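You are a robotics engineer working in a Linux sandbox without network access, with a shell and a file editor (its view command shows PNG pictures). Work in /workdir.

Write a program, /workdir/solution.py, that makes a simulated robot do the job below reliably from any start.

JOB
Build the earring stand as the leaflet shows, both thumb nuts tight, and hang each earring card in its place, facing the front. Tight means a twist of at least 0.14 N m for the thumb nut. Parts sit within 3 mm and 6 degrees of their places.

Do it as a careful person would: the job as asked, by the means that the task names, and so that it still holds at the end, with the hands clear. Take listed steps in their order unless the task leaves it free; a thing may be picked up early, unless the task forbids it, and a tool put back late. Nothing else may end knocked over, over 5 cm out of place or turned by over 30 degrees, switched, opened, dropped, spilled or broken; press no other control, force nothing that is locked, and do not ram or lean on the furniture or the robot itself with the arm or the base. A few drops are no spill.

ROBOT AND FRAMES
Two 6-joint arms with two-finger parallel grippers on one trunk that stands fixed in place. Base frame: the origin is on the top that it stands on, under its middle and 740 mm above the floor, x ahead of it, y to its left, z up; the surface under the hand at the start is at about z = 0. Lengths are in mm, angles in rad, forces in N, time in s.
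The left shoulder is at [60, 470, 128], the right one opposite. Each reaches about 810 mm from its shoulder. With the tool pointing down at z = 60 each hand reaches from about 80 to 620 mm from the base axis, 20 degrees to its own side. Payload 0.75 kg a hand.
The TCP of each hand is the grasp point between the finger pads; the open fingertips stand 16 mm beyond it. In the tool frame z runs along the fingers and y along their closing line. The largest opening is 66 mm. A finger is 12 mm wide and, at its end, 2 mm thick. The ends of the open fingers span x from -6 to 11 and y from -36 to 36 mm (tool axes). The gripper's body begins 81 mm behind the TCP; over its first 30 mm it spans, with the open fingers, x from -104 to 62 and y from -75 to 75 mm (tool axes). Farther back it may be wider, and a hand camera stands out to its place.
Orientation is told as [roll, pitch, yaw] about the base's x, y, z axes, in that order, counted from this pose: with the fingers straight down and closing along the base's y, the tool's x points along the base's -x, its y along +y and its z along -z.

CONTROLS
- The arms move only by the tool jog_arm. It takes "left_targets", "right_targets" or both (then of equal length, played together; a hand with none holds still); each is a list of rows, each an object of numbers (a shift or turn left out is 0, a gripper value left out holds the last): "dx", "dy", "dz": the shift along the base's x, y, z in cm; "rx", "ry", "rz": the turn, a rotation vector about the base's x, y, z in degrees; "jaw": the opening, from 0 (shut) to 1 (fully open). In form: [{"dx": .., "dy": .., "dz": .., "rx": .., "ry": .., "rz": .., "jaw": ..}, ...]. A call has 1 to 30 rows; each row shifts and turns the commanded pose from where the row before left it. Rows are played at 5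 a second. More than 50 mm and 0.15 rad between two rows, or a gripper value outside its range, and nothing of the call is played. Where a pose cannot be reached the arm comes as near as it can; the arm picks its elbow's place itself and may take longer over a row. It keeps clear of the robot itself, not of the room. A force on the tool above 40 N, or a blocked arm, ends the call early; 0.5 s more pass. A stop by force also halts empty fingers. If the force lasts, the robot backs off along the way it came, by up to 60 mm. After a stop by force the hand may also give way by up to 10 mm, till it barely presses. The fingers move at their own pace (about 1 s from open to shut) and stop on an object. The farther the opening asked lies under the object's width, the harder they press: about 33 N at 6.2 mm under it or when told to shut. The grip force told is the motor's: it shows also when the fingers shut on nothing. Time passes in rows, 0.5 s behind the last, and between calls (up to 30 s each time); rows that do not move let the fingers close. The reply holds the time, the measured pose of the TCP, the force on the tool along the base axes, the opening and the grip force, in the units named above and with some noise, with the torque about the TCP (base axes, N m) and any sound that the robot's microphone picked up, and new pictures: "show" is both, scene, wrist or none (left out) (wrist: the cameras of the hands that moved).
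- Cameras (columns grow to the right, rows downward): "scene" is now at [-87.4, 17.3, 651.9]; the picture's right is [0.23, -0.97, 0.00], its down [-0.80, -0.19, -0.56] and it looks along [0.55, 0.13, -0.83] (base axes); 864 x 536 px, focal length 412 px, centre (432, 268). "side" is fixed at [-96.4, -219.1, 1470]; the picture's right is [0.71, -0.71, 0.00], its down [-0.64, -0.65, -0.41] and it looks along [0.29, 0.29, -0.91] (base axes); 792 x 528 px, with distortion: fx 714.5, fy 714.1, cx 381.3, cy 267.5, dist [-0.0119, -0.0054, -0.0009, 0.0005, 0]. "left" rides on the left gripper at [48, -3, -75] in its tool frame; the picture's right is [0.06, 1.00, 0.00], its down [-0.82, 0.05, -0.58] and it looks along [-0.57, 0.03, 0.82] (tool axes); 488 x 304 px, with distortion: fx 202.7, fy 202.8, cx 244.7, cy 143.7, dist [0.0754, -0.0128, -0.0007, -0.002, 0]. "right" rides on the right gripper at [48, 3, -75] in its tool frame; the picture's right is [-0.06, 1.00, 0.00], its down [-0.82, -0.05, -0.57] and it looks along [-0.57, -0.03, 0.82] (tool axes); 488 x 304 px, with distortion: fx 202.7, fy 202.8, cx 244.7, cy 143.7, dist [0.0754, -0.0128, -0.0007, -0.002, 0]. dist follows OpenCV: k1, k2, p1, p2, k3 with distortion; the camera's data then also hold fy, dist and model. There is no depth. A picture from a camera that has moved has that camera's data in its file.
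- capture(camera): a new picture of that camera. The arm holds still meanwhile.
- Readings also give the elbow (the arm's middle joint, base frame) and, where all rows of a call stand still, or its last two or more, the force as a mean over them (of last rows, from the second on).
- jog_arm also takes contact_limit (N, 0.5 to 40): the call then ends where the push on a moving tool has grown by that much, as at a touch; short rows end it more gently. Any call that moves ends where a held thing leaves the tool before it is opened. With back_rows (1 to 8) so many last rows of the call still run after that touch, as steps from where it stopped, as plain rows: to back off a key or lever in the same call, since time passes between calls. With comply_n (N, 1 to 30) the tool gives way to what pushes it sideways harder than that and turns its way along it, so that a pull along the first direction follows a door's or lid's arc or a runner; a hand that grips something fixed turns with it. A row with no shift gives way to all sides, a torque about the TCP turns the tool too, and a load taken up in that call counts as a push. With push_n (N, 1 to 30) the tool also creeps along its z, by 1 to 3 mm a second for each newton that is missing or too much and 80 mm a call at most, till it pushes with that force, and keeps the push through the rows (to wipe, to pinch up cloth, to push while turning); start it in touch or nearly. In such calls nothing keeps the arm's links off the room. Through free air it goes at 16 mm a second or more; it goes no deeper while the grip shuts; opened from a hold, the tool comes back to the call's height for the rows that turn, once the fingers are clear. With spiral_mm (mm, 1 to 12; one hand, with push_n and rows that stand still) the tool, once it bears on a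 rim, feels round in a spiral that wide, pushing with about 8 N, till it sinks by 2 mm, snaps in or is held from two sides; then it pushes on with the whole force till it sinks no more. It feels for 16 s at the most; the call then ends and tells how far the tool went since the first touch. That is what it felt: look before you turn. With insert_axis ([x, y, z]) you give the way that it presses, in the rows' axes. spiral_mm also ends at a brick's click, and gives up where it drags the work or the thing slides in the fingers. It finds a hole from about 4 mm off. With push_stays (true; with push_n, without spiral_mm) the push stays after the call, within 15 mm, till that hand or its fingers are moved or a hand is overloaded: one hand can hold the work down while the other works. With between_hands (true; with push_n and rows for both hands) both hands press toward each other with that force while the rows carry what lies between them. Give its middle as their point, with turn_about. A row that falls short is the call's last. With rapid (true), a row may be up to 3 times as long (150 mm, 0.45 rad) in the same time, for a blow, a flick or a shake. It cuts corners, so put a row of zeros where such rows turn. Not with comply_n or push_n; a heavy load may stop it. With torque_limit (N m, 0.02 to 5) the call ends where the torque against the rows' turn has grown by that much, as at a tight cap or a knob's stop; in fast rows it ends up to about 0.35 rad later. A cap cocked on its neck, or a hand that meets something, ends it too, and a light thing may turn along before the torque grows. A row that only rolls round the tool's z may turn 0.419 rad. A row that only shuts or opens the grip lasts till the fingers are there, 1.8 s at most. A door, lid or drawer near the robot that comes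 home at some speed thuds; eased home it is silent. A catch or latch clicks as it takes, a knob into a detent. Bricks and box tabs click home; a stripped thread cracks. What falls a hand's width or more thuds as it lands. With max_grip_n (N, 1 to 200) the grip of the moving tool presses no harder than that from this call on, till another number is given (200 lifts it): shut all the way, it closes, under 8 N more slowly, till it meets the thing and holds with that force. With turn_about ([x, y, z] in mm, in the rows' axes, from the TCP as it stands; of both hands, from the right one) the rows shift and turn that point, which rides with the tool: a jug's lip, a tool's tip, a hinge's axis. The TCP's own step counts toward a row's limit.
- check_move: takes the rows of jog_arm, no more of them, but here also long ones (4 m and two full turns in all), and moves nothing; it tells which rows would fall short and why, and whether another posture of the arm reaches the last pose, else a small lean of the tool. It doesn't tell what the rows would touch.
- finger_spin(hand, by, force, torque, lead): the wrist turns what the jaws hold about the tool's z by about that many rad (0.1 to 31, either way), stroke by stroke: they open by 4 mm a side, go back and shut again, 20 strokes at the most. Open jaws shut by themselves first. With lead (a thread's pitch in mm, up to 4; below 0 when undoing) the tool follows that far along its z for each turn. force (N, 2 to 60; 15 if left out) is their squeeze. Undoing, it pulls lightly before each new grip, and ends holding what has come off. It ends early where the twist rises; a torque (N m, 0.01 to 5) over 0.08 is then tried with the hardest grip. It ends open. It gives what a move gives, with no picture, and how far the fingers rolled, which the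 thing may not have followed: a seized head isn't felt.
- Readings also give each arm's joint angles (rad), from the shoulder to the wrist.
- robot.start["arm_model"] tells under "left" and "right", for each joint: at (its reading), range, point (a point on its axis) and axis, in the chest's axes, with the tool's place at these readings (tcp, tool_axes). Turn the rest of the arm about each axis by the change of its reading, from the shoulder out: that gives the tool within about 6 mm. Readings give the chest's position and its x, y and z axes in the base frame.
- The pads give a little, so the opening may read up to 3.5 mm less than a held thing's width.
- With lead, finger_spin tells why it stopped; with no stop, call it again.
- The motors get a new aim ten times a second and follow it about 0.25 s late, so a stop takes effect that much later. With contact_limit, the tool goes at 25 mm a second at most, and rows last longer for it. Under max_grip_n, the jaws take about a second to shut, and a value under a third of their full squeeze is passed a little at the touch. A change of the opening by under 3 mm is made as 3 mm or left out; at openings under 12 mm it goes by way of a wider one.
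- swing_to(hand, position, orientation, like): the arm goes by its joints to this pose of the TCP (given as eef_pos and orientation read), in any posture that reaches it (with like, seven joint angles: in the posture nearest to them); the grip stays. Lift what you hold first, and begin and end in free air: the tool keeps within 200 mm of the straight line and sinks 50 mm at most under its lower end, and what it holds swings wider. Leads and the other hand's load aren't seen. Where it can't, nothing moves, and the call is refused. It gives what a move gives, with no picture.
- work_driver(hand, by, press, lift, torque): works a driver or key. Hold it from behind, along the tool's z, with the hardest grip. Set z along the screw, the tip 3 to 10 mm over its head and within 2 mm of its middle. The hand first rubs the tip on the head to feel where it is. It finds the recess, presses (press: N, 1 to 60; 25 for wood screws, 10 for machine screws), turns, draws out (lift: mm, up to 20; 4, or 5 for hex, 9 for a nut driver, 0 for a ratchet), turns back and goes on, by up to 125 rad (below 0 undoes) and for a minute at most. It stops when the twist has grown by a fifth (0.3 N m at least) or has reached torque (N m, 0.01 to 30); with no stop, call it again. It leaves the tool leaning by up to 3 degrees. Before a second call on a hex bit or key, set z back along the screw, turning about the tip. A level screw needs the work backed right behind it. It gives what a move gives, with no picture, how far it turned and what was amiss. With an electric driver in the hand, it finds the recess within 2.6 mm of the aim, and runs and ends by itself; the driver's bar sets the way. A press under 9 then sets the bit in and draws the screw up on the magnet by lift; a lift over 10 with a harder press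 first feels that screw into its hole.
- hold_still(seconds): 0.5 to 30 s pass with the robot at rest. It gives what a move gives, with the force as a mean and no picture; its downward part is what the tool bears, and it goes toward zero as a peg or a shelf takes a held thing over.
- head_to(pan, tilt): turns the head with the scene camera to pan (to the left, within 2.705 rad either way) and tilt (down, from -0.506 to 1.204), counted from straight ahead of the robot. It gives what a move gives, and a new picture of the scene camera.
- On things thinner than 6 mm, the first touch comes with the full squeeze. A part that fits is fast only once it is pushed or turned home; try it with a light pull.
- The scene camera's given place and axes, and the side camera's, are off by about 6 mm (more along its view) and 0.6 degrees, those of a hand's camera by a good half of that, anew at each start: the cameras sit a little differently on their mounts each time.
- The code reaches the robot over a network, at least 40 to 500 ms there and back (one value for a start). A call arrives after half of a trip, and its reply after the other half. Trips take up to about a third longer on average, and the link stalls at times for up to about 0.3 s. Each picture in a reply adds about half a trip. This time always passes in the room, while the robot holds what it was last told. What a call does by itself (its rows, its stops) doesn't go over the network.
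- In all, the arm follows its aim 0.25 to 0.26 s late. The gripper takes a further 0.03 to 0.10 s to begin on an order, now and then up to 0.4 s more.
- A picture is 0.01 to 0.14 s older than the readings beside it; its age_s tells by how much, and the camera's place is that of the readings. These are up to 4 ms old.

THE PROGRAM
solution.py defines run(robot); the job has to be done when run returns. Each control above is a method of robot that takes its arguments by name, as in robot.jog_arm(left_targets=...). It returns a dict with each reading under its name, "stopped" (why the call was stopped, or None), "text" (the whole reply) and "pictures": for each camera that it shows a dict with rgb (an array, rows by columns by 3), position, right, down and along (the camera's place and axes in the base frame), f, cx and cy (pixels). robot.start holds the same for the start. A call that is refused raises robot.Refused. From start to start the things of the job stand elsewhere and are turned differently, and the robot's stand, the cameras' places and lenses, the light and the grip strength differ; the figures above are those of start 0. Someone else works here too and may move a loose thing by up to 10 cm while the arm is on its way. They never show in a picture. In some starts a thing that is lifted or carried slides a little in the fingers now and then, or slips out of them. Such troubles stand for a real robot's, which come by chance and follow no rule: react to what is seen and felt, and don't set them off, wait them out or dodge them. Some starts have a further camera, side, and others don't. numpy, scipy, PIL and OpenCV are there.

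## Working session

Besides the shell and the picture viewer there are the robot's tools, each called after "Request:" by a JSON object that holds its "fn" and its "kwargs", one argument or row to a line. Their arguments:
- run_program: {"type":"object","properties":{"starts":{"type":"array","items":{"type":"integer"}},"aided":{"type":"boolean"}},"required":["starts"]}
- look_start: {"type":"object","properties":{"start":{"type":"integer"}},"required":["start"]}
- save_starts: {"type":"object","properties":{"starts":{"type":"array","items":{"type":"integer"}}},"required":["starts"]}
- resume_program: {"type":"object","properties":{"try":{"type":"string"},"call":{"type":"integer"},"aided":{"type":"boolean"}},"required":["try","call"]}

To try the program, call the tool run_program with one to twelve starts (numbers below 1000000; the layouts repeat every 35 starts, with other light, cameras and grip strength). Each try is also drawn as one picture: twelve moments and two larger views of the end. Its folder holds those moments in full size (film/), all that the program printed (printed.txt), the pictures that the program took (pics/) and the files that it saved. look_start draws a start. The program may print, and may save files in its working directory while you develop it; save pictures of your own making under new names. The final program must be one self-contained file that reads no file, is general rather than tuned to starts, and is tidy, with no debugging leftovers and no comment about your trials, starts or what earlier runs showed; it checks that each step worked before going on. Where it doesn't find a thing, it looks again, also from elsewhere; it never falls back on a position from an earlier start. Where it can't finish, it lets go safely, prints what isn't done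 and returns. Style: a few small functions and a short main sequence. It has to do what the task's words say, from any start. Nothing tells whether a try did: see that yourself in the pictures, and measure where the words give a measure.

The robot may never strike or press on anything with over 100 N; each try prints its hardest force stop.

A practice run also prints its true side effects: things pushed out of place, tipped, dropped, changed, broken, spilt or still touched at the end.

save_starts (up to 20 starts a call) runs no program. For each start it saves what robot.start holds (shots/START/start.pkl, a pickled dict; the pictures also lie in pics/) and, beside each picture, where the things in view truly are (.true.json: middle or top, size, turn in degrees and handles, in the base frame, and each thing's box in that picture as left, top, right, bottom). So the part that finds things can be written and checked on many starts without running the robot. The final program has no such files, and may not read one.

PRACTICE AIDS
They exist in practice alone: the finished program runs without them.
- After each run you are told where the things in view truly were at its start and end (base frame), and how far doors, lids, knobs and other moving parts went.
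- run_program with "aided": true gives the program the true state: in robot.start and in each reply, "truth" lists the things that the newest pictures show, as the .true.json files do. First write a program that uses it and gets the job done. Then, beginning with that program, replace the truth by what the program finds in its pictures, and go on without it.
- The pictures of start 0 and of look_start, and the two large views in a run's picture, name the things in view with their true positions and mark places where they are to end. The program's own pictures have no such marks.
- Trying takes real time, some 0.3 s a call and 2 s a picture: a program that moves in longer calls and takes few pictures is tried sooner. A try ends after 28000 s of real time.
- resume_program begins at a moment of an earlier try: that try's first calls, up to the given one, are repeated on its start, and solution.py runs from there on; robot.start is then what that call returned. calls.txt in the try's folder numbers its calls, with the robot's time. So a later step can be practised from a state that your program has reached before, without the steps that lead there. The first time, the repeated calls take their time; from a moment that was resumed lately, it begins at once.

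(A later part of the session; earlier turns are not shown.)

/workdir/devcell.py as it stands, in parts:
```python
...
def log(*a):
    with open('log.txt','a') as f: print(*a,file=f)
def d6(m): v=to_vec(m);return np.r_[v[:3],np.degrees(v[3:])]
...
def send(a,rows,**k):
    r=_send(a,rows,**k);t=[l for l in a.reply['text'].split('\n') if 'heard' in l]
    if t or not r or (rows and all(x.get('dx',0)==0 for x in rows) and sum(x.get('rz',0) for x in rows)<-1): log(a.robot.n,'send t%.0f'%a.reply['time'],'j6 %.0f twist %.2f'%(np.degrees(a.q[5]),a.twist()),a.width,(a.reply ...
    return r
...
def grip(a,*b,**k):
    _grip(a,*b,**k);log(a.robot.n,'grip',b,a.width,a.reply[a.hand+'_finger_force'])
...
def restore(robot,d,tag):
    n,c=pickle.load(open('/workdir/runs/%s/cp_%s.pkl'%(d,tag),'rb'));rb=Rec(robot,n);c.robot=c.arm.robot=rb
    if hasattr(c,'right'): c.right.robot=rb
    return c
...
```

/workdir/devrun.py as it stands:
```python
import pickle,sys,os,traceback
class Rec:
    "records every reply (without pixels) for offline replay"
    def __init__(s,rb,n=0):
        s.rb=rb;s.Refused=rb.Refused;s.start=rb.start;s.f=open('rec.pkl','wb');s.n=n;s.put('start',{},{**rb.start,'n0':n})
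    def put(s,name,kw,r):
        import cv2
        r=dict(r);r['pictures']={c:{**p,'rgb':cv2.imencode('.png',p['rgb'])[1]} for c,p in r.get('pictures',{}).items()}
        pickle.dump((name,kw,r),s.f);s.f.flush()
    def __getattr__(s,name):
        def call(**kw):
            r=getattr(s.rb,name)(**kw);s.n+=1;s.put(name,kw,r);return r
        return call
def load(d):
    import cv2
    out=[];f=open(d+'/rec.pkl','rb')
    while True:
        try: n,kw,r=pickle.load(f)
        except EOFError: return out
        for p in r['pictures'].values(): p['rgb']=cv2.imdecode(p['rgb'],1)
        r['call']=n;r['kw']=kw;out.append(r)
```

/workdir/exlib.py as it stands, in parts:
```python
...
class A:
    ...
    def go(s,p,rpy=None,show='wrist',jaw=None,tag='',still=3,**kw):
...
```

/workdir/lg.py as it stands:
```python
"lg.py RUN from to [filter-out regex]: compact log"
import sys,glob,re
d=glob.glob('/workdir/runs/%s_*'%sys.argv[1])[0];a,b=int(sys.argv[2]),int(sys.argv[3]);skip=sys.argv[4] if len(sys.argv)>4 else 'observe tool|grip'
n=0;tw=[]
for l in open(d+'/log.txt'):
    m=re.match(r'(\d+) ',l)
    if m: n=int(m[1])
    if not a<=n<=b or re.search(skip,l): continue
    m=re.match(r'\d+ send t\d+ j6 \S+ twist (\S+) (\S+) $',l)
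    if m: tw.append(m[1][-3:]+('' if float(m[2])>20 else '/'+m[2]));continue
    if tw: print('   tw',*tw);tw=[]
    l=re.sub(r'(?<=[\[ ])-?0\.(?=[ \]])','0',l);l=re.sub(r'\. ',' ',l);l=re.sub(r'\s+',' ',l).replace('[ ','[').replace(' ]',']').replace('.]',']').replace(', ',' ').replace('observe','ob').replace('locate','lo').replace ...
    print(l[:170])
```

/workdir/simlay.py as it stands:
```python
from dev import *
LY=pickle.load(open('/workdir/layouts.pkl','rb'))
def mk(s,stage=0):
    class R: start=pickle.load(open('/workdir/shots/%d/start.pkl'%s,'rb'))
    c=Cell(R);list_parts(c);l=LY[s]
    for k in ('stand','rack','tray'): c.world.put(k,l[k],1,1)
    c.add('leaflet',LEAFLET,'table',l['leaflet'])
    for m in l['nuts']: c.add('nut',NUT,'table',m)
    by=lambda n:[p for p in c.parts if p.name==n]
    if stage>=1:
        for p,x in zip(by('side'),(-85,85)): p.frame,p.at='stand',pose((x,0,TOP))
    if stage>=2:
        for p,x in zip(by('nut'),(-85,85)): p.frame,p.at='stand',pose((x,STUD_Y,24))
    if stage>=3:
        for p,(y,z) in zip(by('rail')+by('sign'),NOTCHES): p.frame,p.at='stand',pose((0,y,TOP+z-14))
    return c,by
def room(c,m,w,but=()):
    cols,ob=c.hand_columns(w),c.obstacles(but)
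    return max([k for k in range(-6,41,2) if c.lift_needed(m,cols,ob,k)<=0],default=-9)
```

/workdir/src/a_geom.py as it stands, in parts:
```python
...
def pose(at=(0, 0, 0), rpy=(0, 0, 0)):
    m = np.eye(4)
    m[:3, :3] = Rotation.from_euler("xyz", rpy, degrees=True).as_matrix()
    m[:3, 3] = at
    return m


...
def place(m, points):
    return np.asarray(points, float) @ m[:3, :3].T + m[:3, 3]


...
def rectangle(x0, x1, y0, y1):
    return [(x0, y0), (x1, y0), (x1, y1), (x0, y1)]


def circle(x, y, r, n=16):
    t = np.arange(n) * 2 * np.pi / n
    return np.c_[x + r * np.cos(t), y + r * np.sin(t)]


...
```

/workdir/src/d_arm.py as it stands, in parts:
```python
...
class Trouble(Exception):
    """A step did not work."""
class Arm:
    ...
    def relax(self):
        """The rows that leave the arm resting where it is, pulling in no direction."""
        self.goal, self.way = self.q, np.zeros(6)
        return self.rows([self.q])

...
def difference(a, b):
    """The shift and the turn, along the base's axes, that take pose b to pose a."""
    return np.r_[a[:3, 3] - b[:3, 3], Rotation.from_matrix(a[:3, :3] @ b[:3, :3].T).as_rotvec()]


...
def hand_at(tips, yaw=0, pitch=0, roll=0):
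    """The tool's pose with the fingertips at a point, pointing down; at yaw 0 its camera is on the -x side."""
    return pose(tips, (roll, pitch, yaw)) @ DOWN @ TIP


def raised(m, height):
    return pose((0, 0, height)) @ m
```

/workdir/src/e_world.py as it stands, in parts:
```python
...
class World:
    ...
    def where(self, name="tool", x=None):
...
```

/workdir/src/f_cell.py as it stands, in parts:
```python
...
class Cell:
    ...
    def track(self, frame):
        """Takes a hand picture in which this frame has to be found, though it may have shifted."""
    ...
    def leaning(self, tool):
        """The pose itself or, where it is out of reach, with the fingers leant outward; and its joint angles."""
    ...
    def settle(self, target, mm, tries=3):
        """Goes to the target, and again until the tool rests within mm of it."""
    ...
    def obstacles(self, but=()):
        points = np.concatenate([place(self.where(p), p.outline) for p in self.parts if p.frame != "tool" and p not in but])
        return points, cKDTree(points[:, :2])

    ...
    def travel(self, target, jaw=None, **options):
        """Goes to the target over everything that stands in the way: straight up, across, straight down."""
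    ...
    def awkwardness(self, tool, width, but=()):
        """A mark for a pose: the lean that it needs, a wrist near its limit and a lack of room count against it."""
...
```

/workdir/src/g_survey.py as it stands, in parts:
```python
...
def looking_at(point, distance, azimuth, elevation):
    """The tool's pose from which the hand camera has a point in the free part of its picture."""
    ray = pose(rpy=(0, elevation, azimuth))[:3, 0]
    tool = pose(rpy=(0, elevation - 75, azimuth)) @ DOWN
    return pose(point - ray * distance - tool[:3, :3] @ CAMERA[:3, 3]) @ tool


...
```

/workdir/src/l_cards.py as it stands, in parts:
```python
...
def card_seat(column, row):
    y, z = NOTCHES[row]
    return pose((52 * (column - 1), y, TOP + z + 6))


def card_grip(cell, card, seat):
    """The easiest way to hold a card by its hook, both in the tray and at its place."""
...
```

```bash
cd /workdir && python lg.py 024 496 600 'observe'
```

```text
497 t921 r9 [219 15 82] err [0.4 -1.3 1.4] [-0.2 -0.4 -0.4] F [-0.9 2.6 0.2] w 55.8 
499 t923 r5 [217 17 47] err [0.1 0.2 2.3] [-0.5 -0.3 0.1] F [0.8 -0.7 1.3] w 55.8 
500 t924 r2 [216 16 36] err [-0.4 -0.5 3.6] [-0.4 -0.1 -0.2] F [1.1 0.7 2.8] w 55.4 
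501 t926 r4 [232 14 36] err [-6.8 -3.3 3.3] [-0.2 0.1 -0.8] F [-3.4 2.7 0.8] w 55.8 
502 t927 r4 [252 14 36] err [-7.8 -3.7 3.2] [-0.2 0.1 -0.8] F [-2.7 2.1 1.8] w 55.8 
503 t929 r4 [280 15 36] err [-1 -2.2 2.9] [-0.3 0.1 -0.2] F [-1.6 3.6 -0.3] w 55.8 
505 t932 r6 [281 15 79] err [0.4 -0.4 -2.9] [0.3 0.1 0] F [0.4 0.0 -2.3] w 55.8 
507 t934 r5 [219 35 80] err [0.4 -1 -1.4] [0.1 0.2 0] F [1.2 -3.1 -1.7] w 55.8 
509 t936 r5 [218 36 46] err [-0.5 0.1 1.4] [-0.1 0 -0.1] F [0.4 -0.3 -0.7] w 55.8 
510 t937 r3 [219 35 36] err [-0.4 -0.5 9.3] [-0.3 -0.1 -0.2] F [-0.1 5.8 15.8] w 55.8 
511 t939 r4 [226 31 36] err [-14.9 -5.1 9] [-0.2 0.4 -1.2] F [-8.8 9.5 12.9] w 54.6 
512 t941 r4 [244 28 36] err [-17.9 -8.2 8.8] [-0.8 0.2 -1.8] F [-8.0 5.8 9.6] w 55.0 
513 t942 r4 [267 27 34] err [-16.2 -8.8 7] [-0.9 0.2 -1.7] F [-6.8 3.1 5.5] w 54.2 
515 t945 r6 [268 29 77] err [0.6 0.9 -2.1] [0.4 0 -0.1] F [-0.2 -0.1 -2.7] w 55.8 
517 t947 r2 [239 14 82] err [-0.8 0.3 0.9] [-0.3 0.1 -0.1] F [-0.1 3.0 -0.2] w 55.8 
519 t949 r5 [241 12 46] err [0.7 -1.3 1.8] [-0.1 -0.3 -0.1] F [1.0 -0.4 0.9] w 55.8 
520 t950 r3 [241 12 36] err [0.7 -1 9.5] [-0.2 -0.3 -0.1] F [-2.0 3.2 14.0] w 55.8 
521 t952 r4 [237 15 36] err [19 1.7 9.6] [-1.5 -1.2 1.6] F [6.0 -3.9 6.9] w 55.0 
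522 t954 r4 [218 15 36] err [20.8 2.5 10.1] [-1.3 -1.1 1.7] F [6.8 -2.2 6.8] w 54.6 
523 t955 r4 [192 14 34] err [16.9 0.8 7.8] [-1.2 -0.9 1.2] F [5.9 -3.1 4.5] w 54.2 
525 t958 r5 [192 14 77] err [-0.3 1.3 -2] [0.1 0 -0.4] F [-0.4 0.5 -1.5] w 55.8 
527 t960 r2 [223 13 82] err [2.8 0.8 0.6] [-0.2 -0.1 0.1] F [-1.7 3.0 0.0] w 55.8 
529 t962 r5 [221 11 46] err [0.7 -0.8 1.2] [-0.1 -0.2 0] F [0.5 -0.7 0.7] w 55.8 
530 t963 r4 [220 11 36] err [0.1 -1 15.3] [-0.6 -0.4 0] F [0.3 6.5 18.4] w 55.8 
531 t965 r4 [224 6 36] err [-17.3 -6 15] [-0.9 0.2 -1.3] F [-9.9 12.8 17.2] w 55.8 
532 t966 r4 [237 1 35] err [-25.7 -11.1 14.6] [-1.1 0.3 -2] F [-10.8 8.6 15.3] w 54.2 
533 t968 r4 [255 -3 36] err [-29.1 -15 14.7] [-1.3 0.6 -2.5] F [-11.5 6.5 13.6] w 53.8 
535 t971 r6 [256 -2 81] err [0.4 0.6 -2.7] [0.3 0 0.2] F [0.5 0.9 -1.3] w 55.8 
```

```bash
cd /workdir && python ov.py 024 498 506 508 516 518 526 528 536 c=4 s=1
```

```text
(no output)
```

View /workdir/v/a.png

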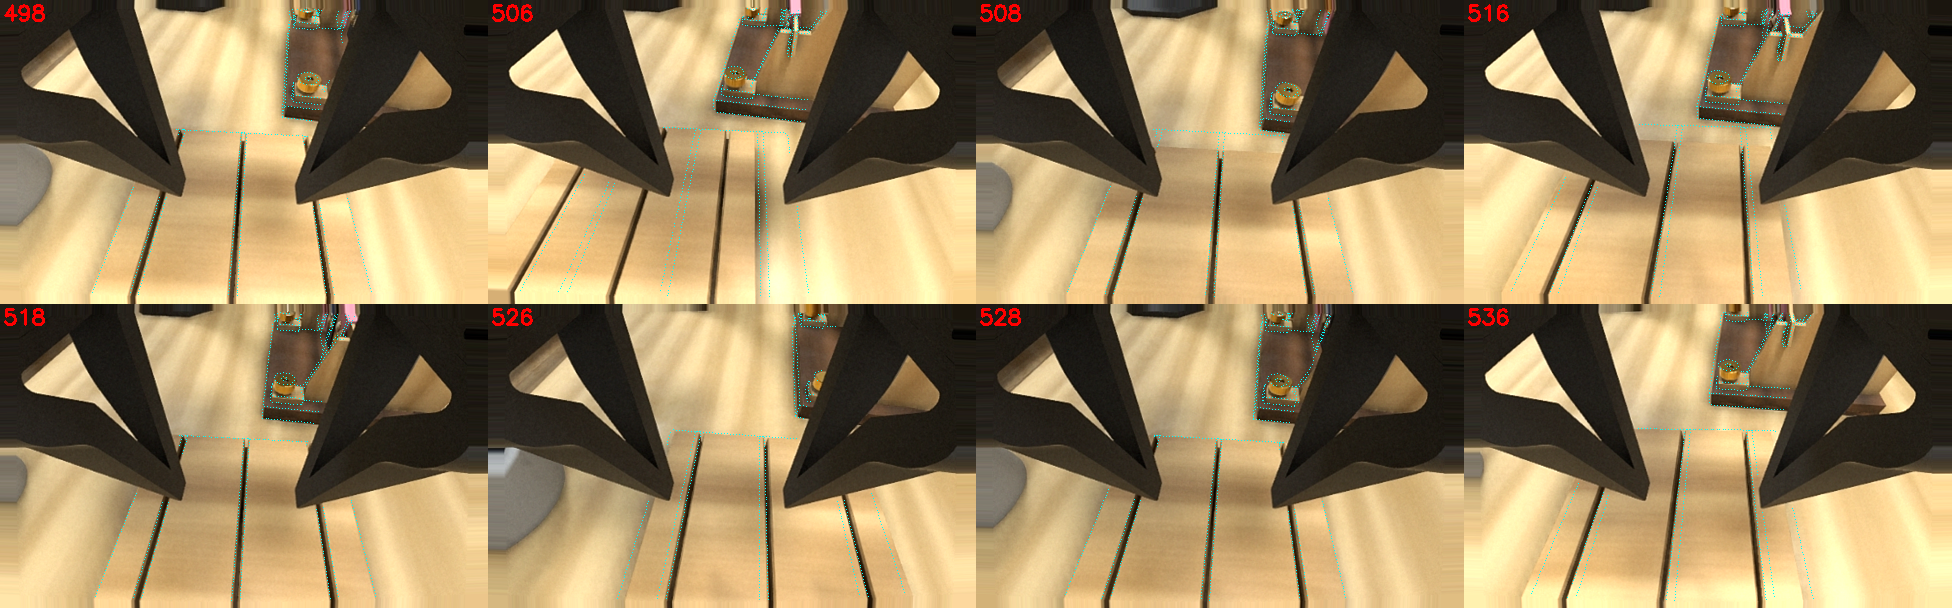

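```bash
cd /workdir
cat > solution.py <<'E'
import sys; sys.path.insert(0,'/workdir')
from devcell import *
dev.print=log;dev.d6=d6
def run(robot):
    c=restore(robot,'023_start0','cards');W=c.world;arm=c.arm
    c.travel(W.where('tray')@looking_at(np.array((-78,-56,14.)),100,0,35),jaw=66);c.track('tray')
    c.travel(W.where('tray')@looking_at(np.array((-78,-28,14.)),160,0,65),jaw=66);c.track('tray')
    for y,w,press,d in ((-28,57,7,(50,0,0)),(-28,57,7,(0,-30,0)),(-68,27,7,(-50,0,0)),(-68,27,7,(0,30,0))):
        g=hand_at((-50,y,18),0,0)
        c.travel(raised(W.where('tray')@g,30),jaw=w);c.track('tray');T=W.where('tray')
        c.settle(raised(T@g,6),1.2);c.go(raised(T@g,-press),pressing=True);log('z',(W.where()@inv(TIP))[2,3].round(1))
        arm.grip(0);log('z',(W.where()@inv(TIP))[2,3].round(1));s=W.where()
        c.go(raised(T@g,-4),pressing=True)
        for k in (1,2): c.go(raised(pose(np.array(d)*k/2)@T@g,-4),speed=12,pressing=True)
        arm.send(arm.relax());m=W.where()[:3,3]-s[:3,3];arm.grip(w);W.put('tray',pose(m)@T,8,3)
        c.go(raised(W.where(),45));c.track('tray');print(y,d,'hand',m.round(),'tray',d6(W.where('tray')@inv(T))[5].round(),(W.where('tray')@g-T@g)[:2,3].round())
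E
```

```text
(no output)
```

Request:
{"fn": "resume_program", "kwargs": {
  "try": "023_start0",
  "call": 496,
  "aided": true
}}

```text
start 0: the program crashed; ended at 979 s after 44 calls; force stops 0; side effects: none; picture: runs/025_start0/film.png
truly, at the start (base frame, mm): earring stand base middle [346.0, 212.0, 18.0], turned -90.0 degrees; stepped side middle [361.0, 518.0, 84.0], turned -87.0 degrees; stepped side middle [363.0, 478.0, 84.0], turned -87.0 degrees; card rail middle [360.0, 364.0, 32.0], turned 3.0 degrees; card rail middle [359.0, 390.0, 32.0], turned 3.0 degrees; card rail middle [358.0, 416.0, 32.0], turned 3.0 degrees; stall sign middle [357.0, 441.0, 45.0], turned 3.0 degrees; earring card middle [436.0, 3.0, 31.0], turned -93.0 degrees; earring card middle [383.0, 62.0, 31.0], turned -93.0 degrees; earring card middle [489.0, -56.0, 31.0], turned -93.0 degrees; earring card middle [378.0, -50.0, 31.0], turned -93.0 degrees; earring card middle [439.0, 59.0, 31.0], turned -93.0 degrees; earring card middle [492.0, 0.0, 31.0], turned -93.0 degrees; earring card middle [433.0, -53.0, 31.0], turned -93.0 degrees; earring card middle [380.0, 6.0, 31.0], turned -93.0 degrees; earring card middle [495.0, 56.0, 31.0], turned -93.0 degrees
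truly, at the end (base frame, mm): earring stand base middle [340.0, 221.0, 18.0], turned -93.0 degrees; stepped side middle [346.0, 306.0, 84.0], turned -93.0 degrees; stepped side middle [337.0, 136.0, 84.0], turned -92.0 degrees; card rail middle [316.0, 223.0, 74.0], turned -93.0 degrees; card rail middle [353.0, 221.0, 102.0], turned -93.0 degrees; card rail middle [392.0, 219.0, 130.0], turned -93.0 degrees; stall sign middle [418.0, 218.0, 171.0], turned -93.0 degrees; earring card middle [318.0, 273.0, 61.0], turned -93.0 degrees; earring card middle [394.0, 270.0, 117.0], turned -93.0 degrees; earring card middle [313.0, 169.0, 61.0], turned -93.0 degrees; earring card middle [356.0, 272.0, 89.0], turned -93.0 degrees; earring card middle [353.0, 221.0, 89.0], turned -93.0 degrees; earring card middle [351.0, 169.0, 89.0], turned -93.0 degrees; earring card middle [390.0, 167.0, 117.0], turned -93.0 degrees; earring card middle [392.0, 217.0, 117.0], turned -93.0 degrees; earring card middle [316.0, 222.0, 61.0], turned -93.0 degrees
-28 (50, 0, 0) hand [41. -2. -1.] tray -3.0 [17.  1.]
-28 (0, -30, 0) hand [ -1. -27.  -0.] tray 0.0 [ -0. -17.]
-68 (-50, 0, 0) hand [-48.   1.  -4.] tray 1.0 [-56.  14.]
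Traceback (most recent call last):
  File "solution.py", line 10, in run
    c.travel(raised(W.where('tray')@g,30),jaw=w);c.track('tray');T=W.where('tray')
                                                 ~~~~~~~^^^^^^^^
  File "/workdir/src/f_cell.py", line 60, in track
    raise Trouble(f"the {frame} is not where it was")
dev.Trouble: the tray is not where it was
```

```bash
cd /workdir && python lg.py 025 496 600 'observe tool'; python ov.py 025 498 raw=1 s=5 crop=100,130,400,304 c=1 g=1
```

```text
498 t926 r34 [153 72 49] err [0 -1.3 3.2] [-0.1 -0.3 -0.2] F [0.0 0.3 1.3] w 65.5 
499 ob tray 0.85 [3.1 0.2 0.5] [0.2 -0.2 -0.1] 
500 t930 r13 [188 100 93] err [1 0.4 -0.3] [-0.1 -0.1 0.1] F [-0.3 2.8 0.1] w 65.5 
501 ob tray 0.82 [0.4 0.1 -0.6] [0.1 0 0] 
502 t932 r5 [187 62 66] err [-0.8 1.7 -0.3] [0.1 -0.1 0] F [-0.7 0.1 0.5] w 56.6 
503 ob tray 0.77 [-0.1 -0.3 -0.7] [0.2 -0.1 0] 
504 t934 r4 [187 58 43] err [-0.5 -1.8 0.6] [0 0 -0.1] F [0.3 -0.3 0.2] w 56.6 
505 t935 r1 [187 60 42] err [-0.5 0.1 -0.6] [0.1 0.2 -0.1] F [0.6 -2.9 -0.8] w 56.6 
506 t936 r2 [187 60 36] err [-0.5 -0.2 5.9] [-0.3 0 -0.1] F [-2.0 4.0 14.3] w 56.2 
z 17.0 
507 grip (0,) 0.0 25.5 
z 16.9 
508 t939 r1 [188 59 37] err [0.5 -1.3 3.9] [-0.6 0 0] F [-0.7 1.4 0.1] w 0.0 
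509 t941 r5 [203 56 36] err [-9.6 -3.7 2.9] [-0.2 0.3 -0.9] F [-3.9 2.2 2.2] w 0.0 
510 t943 r5 [228 55 35] err [-8.2 -4.8 1.8] [-0.2 0.2 -0.8] F [-3.6 2.3 2.1] w 0.0 
512 grip (57,) 56.6 0.0 
513 t948 r6 [228 56 79] err [0.3 -0.1 -1.9] [0.4 0.2 -0.1] F [0.0 0.9 -1.4] w 56.6 
514 ob tray 0.78 [2.7 27.7 0.5] [0.1 -0.2 3.4] 
515 t949 r2 [201 62 65] err [0.5 1.2 -1.1] [0.2 0.1 0.2] F [0.5 -3.0 -0.4] w 56.6 
516 ob tray 0.77 [0.2 0 -0.8] [0.1 0 0.1] 
517 t951 r3 [201 62 43] err [-0.2 0.5 0.2] [0 -0.1 -0.2] F [0.5 -0.4 0.8] w 56.6 
518 t952 r2 [202 61 36] err [0.3 0.3 5.9] [0.1 -0.1 -0.1] F [-2.3 3.4 13.3] w 56.2 
z 16.9 
519 grip (0,) 0.0 26.1 
z 17.2 
520 t955 r1 [205 61 36] err [4.2 -0.4 3.1] [-0.5 -0.1 0.4] F [1.0 -0.3 -1.0] w 0.0 
521 t956 r3 [204 49 36] err [2.9 2.7 2.8] [0 -0.1 0.2] F [-1.9 7.7 7.2] w 0.0 
522 t958 r3 [206 33 36] err [3.8 2.5 3.1] [0 -0.1 0.2] F [-1.0 6.0 4.3] w 0.0 
524 grip (57,) 57.3 0.1 
525 t962 r5 [206 33 80] err [0.4 -0.5 -1.5] [0 0 -0.1] F [-0.5 -0.5 -1.3] w 57.3 
526 ob tray 0.48 [10.4 0.3 -0.2] [0.2 0.1 -0.3] 
527 t964 r3 [163 44 66] err [1.2 -0.5 -0.6] [0.1 0.1 -0.3] F [0.8 -3.1 -1.0] w 27.3 
528 ob tray 0.56 [-0.9 0.2 -0.4] [0 0.1 -0.1] 
529 t966 r4 [164 44 43] err [0.9 0.3 0.6] [-0.2 0 -0.3] F [0.9 -0.5 1.6] w 27.3 
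530 t967 r2 [163 45 36] err [0.7 0.9 6.4] [-0.2 0 -0.3] F [-0.6 2.7 14.2] w 26.9 
z 17.4 
531 grip (0,) 0.0 25.2 
z 17.3 
532 t969 r1 [163 43 37] err [0 -0.7 4.2] [-0.4 -0.4 0] F [0.3 1.2 0.0] w 0.0 
533 t971 r5 [149 44 36] err [11 0.5 3.3] [-0.7 -0.5 0.7] F [4.5 -2.6 2.3] w 0.0 
534 t973 r5 [116 45 32] err [2.1 1 -1.1] [0 -0.1 -0.1] F [1.5 -2.4 -0.8] w 0.0 
536 grip (27,) 26.9 0.1 
537 t977 r6 [117 44 75] err [0.3 -0.9 -1.5] [0.4 0.1 0.1] F [-0.2 -0.2 -1.5] w 26.9 
538 ob tray 0.48 [13 9.5 -0.1] [0.1 0.1 -0.5] 
539 t979 r2 [108 58 65] err [0.8 0.2 -1.4] [0.2 -0.2 -0.1] F [-0.3 -2.8 0.0] w 26.9 
540 ob tray 0.42 [0 0 0] [0 0 0] 
540 ob tray 0.42 [0 0 0] [0 0 0] 
540 ob tray 0.42 [0 0 0] [0 0 0] Traceback (most recent call last):
  File "/workdir/ov.py", line 29, in <module>
    save(tile(ims,int(opt.get('c',2))))
         ~~~~^^^^^^^^^^^^^^^^^^^^^^^^^
  File "/workdir/geo.py", line 36, in tile
    h=max(i.shape[0] for i in ims);w=max(i.shape[1] for i in ims)
ValueError: max() iterable argument is empty
```

View /workdir/v/a.png

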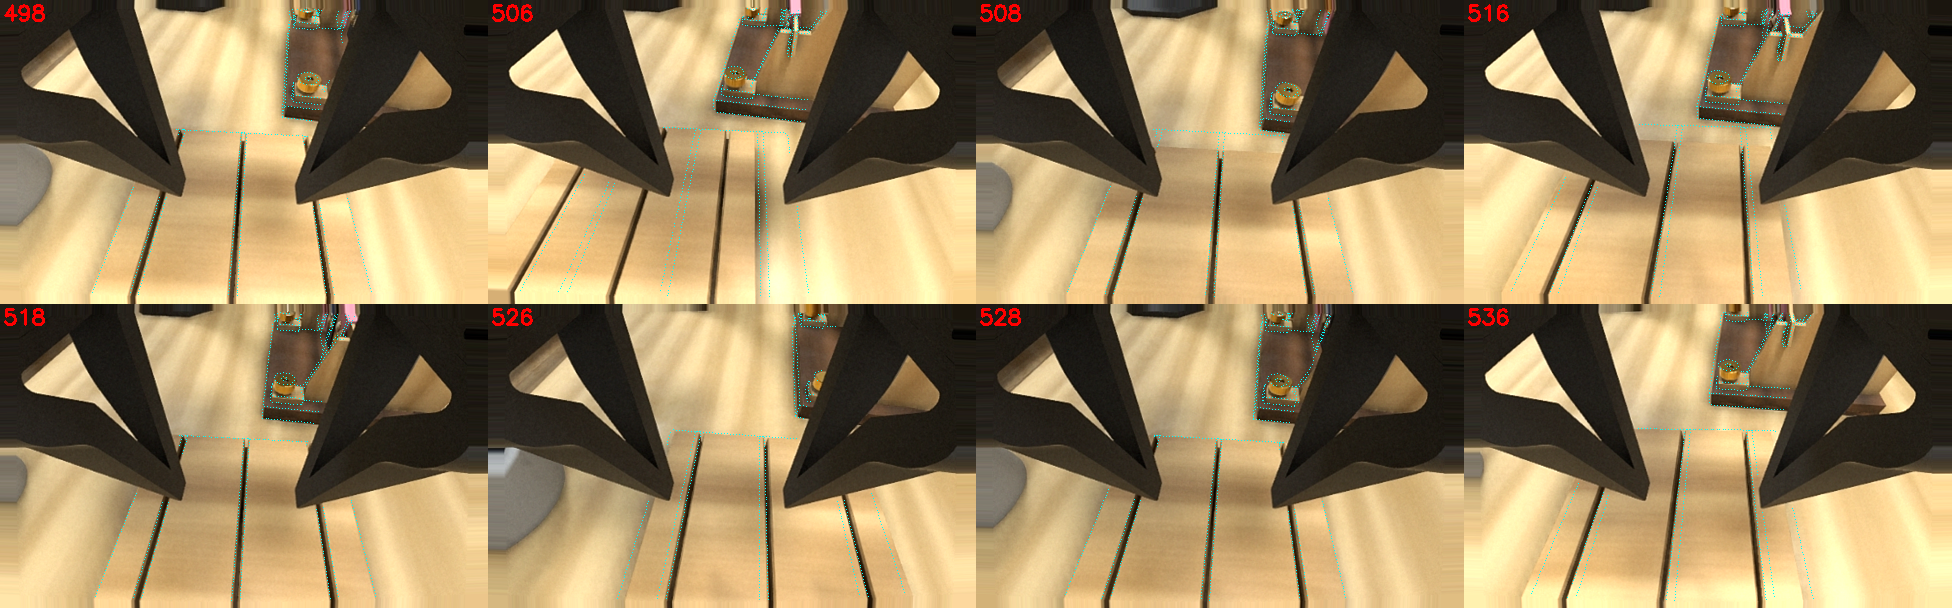

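```bash
cd /workdir
cat > src/k_tray.py <<'E'
MAST = np.r_[np.insert(circle(0, 0, 60), 2, 20, 1), np.insert(circle(0, 0, 30), 2, 300, 1)]
CARD_REACH = 570


def tray_room(cell, places, hand):
    """For each place: the free room round the tray, and round a square of half-width hand above it."""
    points = np.r_[cell.obstacles([part for part in cell.parts if part.frame == "tray"])[0], MAST]
    gaps = abs((points[:, :2] - places[:, None]) @ cell.world.where("tray")[:2, :2]).max(-1)
    return (gaps - np.interp(points[:, 2], (60, 115), (80, hand))).min(-1)


def tray_shift(cell):
    """The straight pull, about along the tray, after which the cards are best in reach with room for the hand."""
    tray, pulls = cell.world.where("tray"), []
    corners = np.array(rectangle(-56, 56, -56, 56)) @ tray[:2, :2].T - cell.arm.shoulder[:2]
    for angle in range(-24, 25, 3):
        places = place(tray @ pose(rpy=(0, 0, angle)), [(0, -k, 0) for k in range(0, 330, 10)])[:, :2]
        room = np.minimum(tray_room(cell, places, 95), places[:, 1] + 70)
        tolls = np.cumsum(1 + 10 * (np.maximum(25 - room, 0) / 19) ** 3)
        beyond = np.maximum(norm(places[:, None] + corners, axis=-1).max(-1) - CARD_REACH, 0)
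        marks = tolls + beyond + 1.5 * np.maximum(15 - tray_room(cell, places, 130), 0) + abs(angle) / 3
        pulls.append((marks.min(), places[marks.argmin()] - tray[:2, 3]))
    return np.r_[min(pulls, key=lambda pull: pull[0])[1], 0]


def slide_tray(cell, start, end, jaw):
    """Lowers the fingers to the start, in the tray's frame, and takes the tray along to the end."""
    cell.travel(raised(cell.world.where("tray") @ start, 50), jaw=jaw)
    cell.track("tray")
    tray = cell.world.where("tray")
    cell.settle(raised(tray @ start, 42), 2)
    cell.go(tray @ start)
    cell.go(tray @ end, speed=12, pressing=True)
    cell.arm.send(cell.arm.relax())
    return tray


def see_tray(cell, expected):
    cell.world.put("tray", expected, 6, 3)
    out = expected[:2, 3] - cell.arm.shoulder[:2]
    views = [looking_at(expected[:3, 3], 230, np.degrees(np.arctan2(*out[::-1])) + aside, 65) for aside in (0, 30, -30)]
    cell.travel(min(views, key=lambda view: cell.awkwardness(view, 66)), jaw=66)
    cell.track("tray")


def fetch_tray(cell):
    """Draws the tray nearer, with a fingertip behind the foot of its middle card."""
    on_tray = [part for part in cell.parts if part.frame == "tray"]
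    for _ in range(4):
        tray, shift = cell.world.where("tray"), tray_shift(cell)
        if norm(shift) < 25:
            return
        grips = [(hand_at((0, 2, 23), yaw, pitch), abs(pitch) / 4) for yaw in (0, 180) for pitch in (0, -8, 8, -16, 16)]
        grip = min(grips, key=lambda g: g[1] + max(cell.awkwardness(pose(share * shift) @ tray @ g[0], 28, on_tray)
                                                   for share in np.linspace(0, 1, 6)))[0]
        tray = slide_tray(cell, grip, pose(shift @ tray[:3, :3] + (0, -19, 0)) @ grip, 28)
        cell.go(cell.world.where() @ pose((0, 0, 0)) @ inv(grip) @ pose((0, 11, 0)) @ grip)
        cell.go(raised(cell.world.where(), 45))
        see_tray(cell, pose(shift) @ tray)
    raise Trouble("the tray does not come nearer")


def return_tray(cell, home):
    """Pushes the tray back by its near edge."""
    for _ in range(4):
        shift = (inv(cell.world.where("tray")) @ home)[:3, 3]
        if norm(shift) < 30:
            return
        slant = np.clip(shift[0] / max(shift[1], 1), -0.45, 0.45)
        shift[0] = slant * shift[1]
        tray = slide_tray(cell, hand_at((-80 * slant, -100, 10), 90, 12),
                          hand_at(shift + (-80 * slant, -88, 10), 90, -8), 66)
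        cell.go(raised(cell.world.where(), 45))
        see_tray(cell, tray @ pose(shift))
    raise Trouble("the tray does not go back")


E
sed -i '/^from scipy.sparse.csgraph/d' src/a_geom.py
cat > t13.py <<'E'
from simlay import *
print(hand_at((0,0,0),90,12)[:3,3], (hand_at((0,0,0),90,12)@CAMERA)[:3,3])
for s in (map(int,sys.argv[1:]) if sys.argv[1:] else range(35)):
    c,by=mk(s,3);T=c.world.where('tray');sh=tray_shift(c);on=[p for p in c.parts if p.frame=='tray']
    le=lambda m:np.degrees(norm(difference(c.leaning(m)[0],m)[3:]))
    grips = [(hand_at((0, 2, 23), yaw, pitch), abs(pitch) / 4,pitch) for yaw in (0, 180) for pitch in (0, -8, 8, -16, 16)]
    g = min(grips, key=lambda g: g[1] + max(c.awkwardness(pose(k * sh) @ T @ g[0], 28, on) for k in np.linspace(0, 1, 6)))
    pl=np.array([(T[:3,3]+k*sh)[:2] for k in np.linspace(0,1,25)])
    a='%d %s ang %.0f gap %.0f pitch %d lean %.0f hand %d'%(s,pl[-1].round(),np.degrees(np.arctan2((sh@T[:3,:3])[0],-(sh@T[:3,:3])[1])),tray_room(c,pl[1:],80).min(),g[2],le(T@g[0]),min(room(c,pose(k*sh)@T@g[0],28,on) for k in np.linspace(0,1,12)))
    c.world.put('tray',pose(sh)@T,1,1);out=[];a+=' next %.0f'%norm(tray_shift(c))
    for row in (2,1,0):
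        for col,colour in enumerate(CARD_ROWS[row]):
            card=[p for p in by(colour) if p.frame=='tray'][0];seat=card_seat(col,row);g=card_grip(c,card,seat)
            cards=[p for p in c.parts if p.name in CARDS];m=c.where(card)@g
            out.append((np.degrees(np.arccos(-g[2,2])),le(m),le(raised(m,22)),room(c,m,26,cards)))
            card.frame,card.at='stand',seat
    o=np.array(out);print(a,'| pitch %.0f lean %.0f/%.0f room %d'%(*o.max(0)[:3],o[:,3].min()))
E
python t13.py
```

```text
[ 0.    7.09 14.13] [  3.   -24.26  97.47]
0 [193.  -9.] ang 6 gap 9 pitch -8 lean 0 hand 26 next 0 | pitch 0 lean 0/0 room 40
1 [185. -36.] ang -6 gap 23 pitch -8 lean 0 hand 38 next 0 | pitch 5 lean 0/0 room 40
2 [257. -48.] ang 24 gap 11 pitch 0 lean 0 hand 16 next 80 | pitch 15 lean 0/3 room 32
3 [197. -14.] ang -9 gap 23 pitch -8 lean 0 hand 38 next 0 | pitch 0 lean 0/0 room 40
4 [245.  10.] ang -6 gap 25 pitch -16 lean 0 hand 32 next 0 | pitch 5 lean 0/0 room 40
5 [241.   5.] ang -18 gap 25 pitch -16 lean 0 hand 40 next 0 | pitch 0 lean 0/0 room 40
6 [178. -17.] ang 3 gap 19 pitch 8 lean 0 hand 40 next 0 | pitch 0 lean 0/0 room 40
7 [179. -20.] ang -3 gap 23 pitch -16 lean 0 hand 22 next 0 | pitch 5 lean 0/0 room 40
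8 [226.   3.] ang -15 gap 30 pitch -16 lean 0 hand 40 next 0 | pitch 0 lean 0/0 room 40
9 [181. -29.] ang -6 gap 21 pitch -16 lean 0 hand 24 next 0 | pitch 5 lean 0/0 room 40
10 [168. -39.] ang 6 gap 9 pitch -16 lean 0 hand 30 next 0 | pitch 10 lean 0/0 room 16
11 [177. -26.] ang 3 gap 21 pitch -8 lean 0 hand 20 next 0 | pitch 5 lean 0/0 room 16
12 [275.  25.] ang 0 gap 33 pitch 0 lean 0 hand 36 next 0 | pitch 5 lean 0/0 room 40
13 [391.  61.] ang 0 gap 15 pitch 0 lean 0 hand 40 next 0 | pitch 15 lean 0/3 room 40
14 [178. -24.] ang 6 gap 39 pitch -8 lean 0 hand 40 next 0 | pitch 5 lean 0/0 room 18
15 [179. -23.] ang 3 gap 38 pitch -8 lean 0 hand 40 next 10 | pitch 5 lean 0/0 room 40
16 [174. -13.] ang 0 gap 25 pitch -16 lean 0 hand 40 next 0 | pitch 0 lean 0/0 room 40
17 [208.   8.] ang 0 gap 39 pitch 0 lean 0 hand 40 next 0 | pitch 0 lean 0/0 room 40
18 [198.  -9.] ang -9 gap 21 pitch -16 lean 3 hand 40 next 0 | pitch 0 lean 0/0 room 40
19 [177. -45.] ang 15 gap 16 pitch -16 lean 0 hand 22 next 0 | pitch 10 lean 0/0 room 16
20 [173. -20.] ang -0 gap 20 pitch -16 lean 0 hand 24 next 0 | pitch 5 lean 0/0 room 40
21 [171. -39.] ang 9 gap 3 pitch -8 lean 0 hand 40 next 0 | pitch 5 lean 0/0 room 14
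22 [197.  -7.] ang -3 gap 30 pitch -16 lean 0 hand 26 next 0 | pitch 0 lean 0/0 room 40
23 [183. -35.] ang -3 gap 30 pitch -8 lean 0 hand 40 next 0 | pitch 5 lean 0/0 room 16
24 [229.   6.] ang 3 gap 25 pitch 0 lean 0 hand 40 next 0 | pitch 0 lean 0/0 room 40
25 [272.  21.] ang -12 gap 20 pitch -8 lean 0 hand 40 next 0 | pitch 5 lean 0/0 room 40
26 [174. -17.] ang -6 gap 15 pitch -16 lean 0 hand 36 next 0 | pitch 0 lean 0/0 room 40
27 [182. -20.] ang 3 gap 15 pitch -8 lean 0 hand 40 next 0 | pitch 5 lean 0/0 room 40
28 [180. -49.] ang -0 gap 18 pitch -8 lean 0 hand 40 next 0 | pitch 10 lean 0/0 room 14
29 [176. -53.] ang -3 gap 31 pitch -8 lean 0 hand 40 next 0 | pitch 10 lean 0/0 room 14
30 [241.   7.] ang -9 gap 26 pitch 0 lean 0 hand 36 next 0 | pitch 0 lean 0/0 room 40
31 [222.   3.] ang -12 gap 18 pitch -16 lean 0 hand 40 next 0 | pitch 0 lean 0/0 room 40
32 [180. -18.] ang -3 gap 25 pitch -16 lean 0 hand 20 next 0 | pitch 5 lean 0/0 room 40
33 [181. -15.] ang -9 gap 33 pitch -16 lean 3 hand 40 next 0 | pitch 0 lean 0/0 room 40
34 [381.  31.] ang -24 gap 16 pitch 0 lean 0 hand 40 next 0 | pitch 15 lean 0/3 room 40
```

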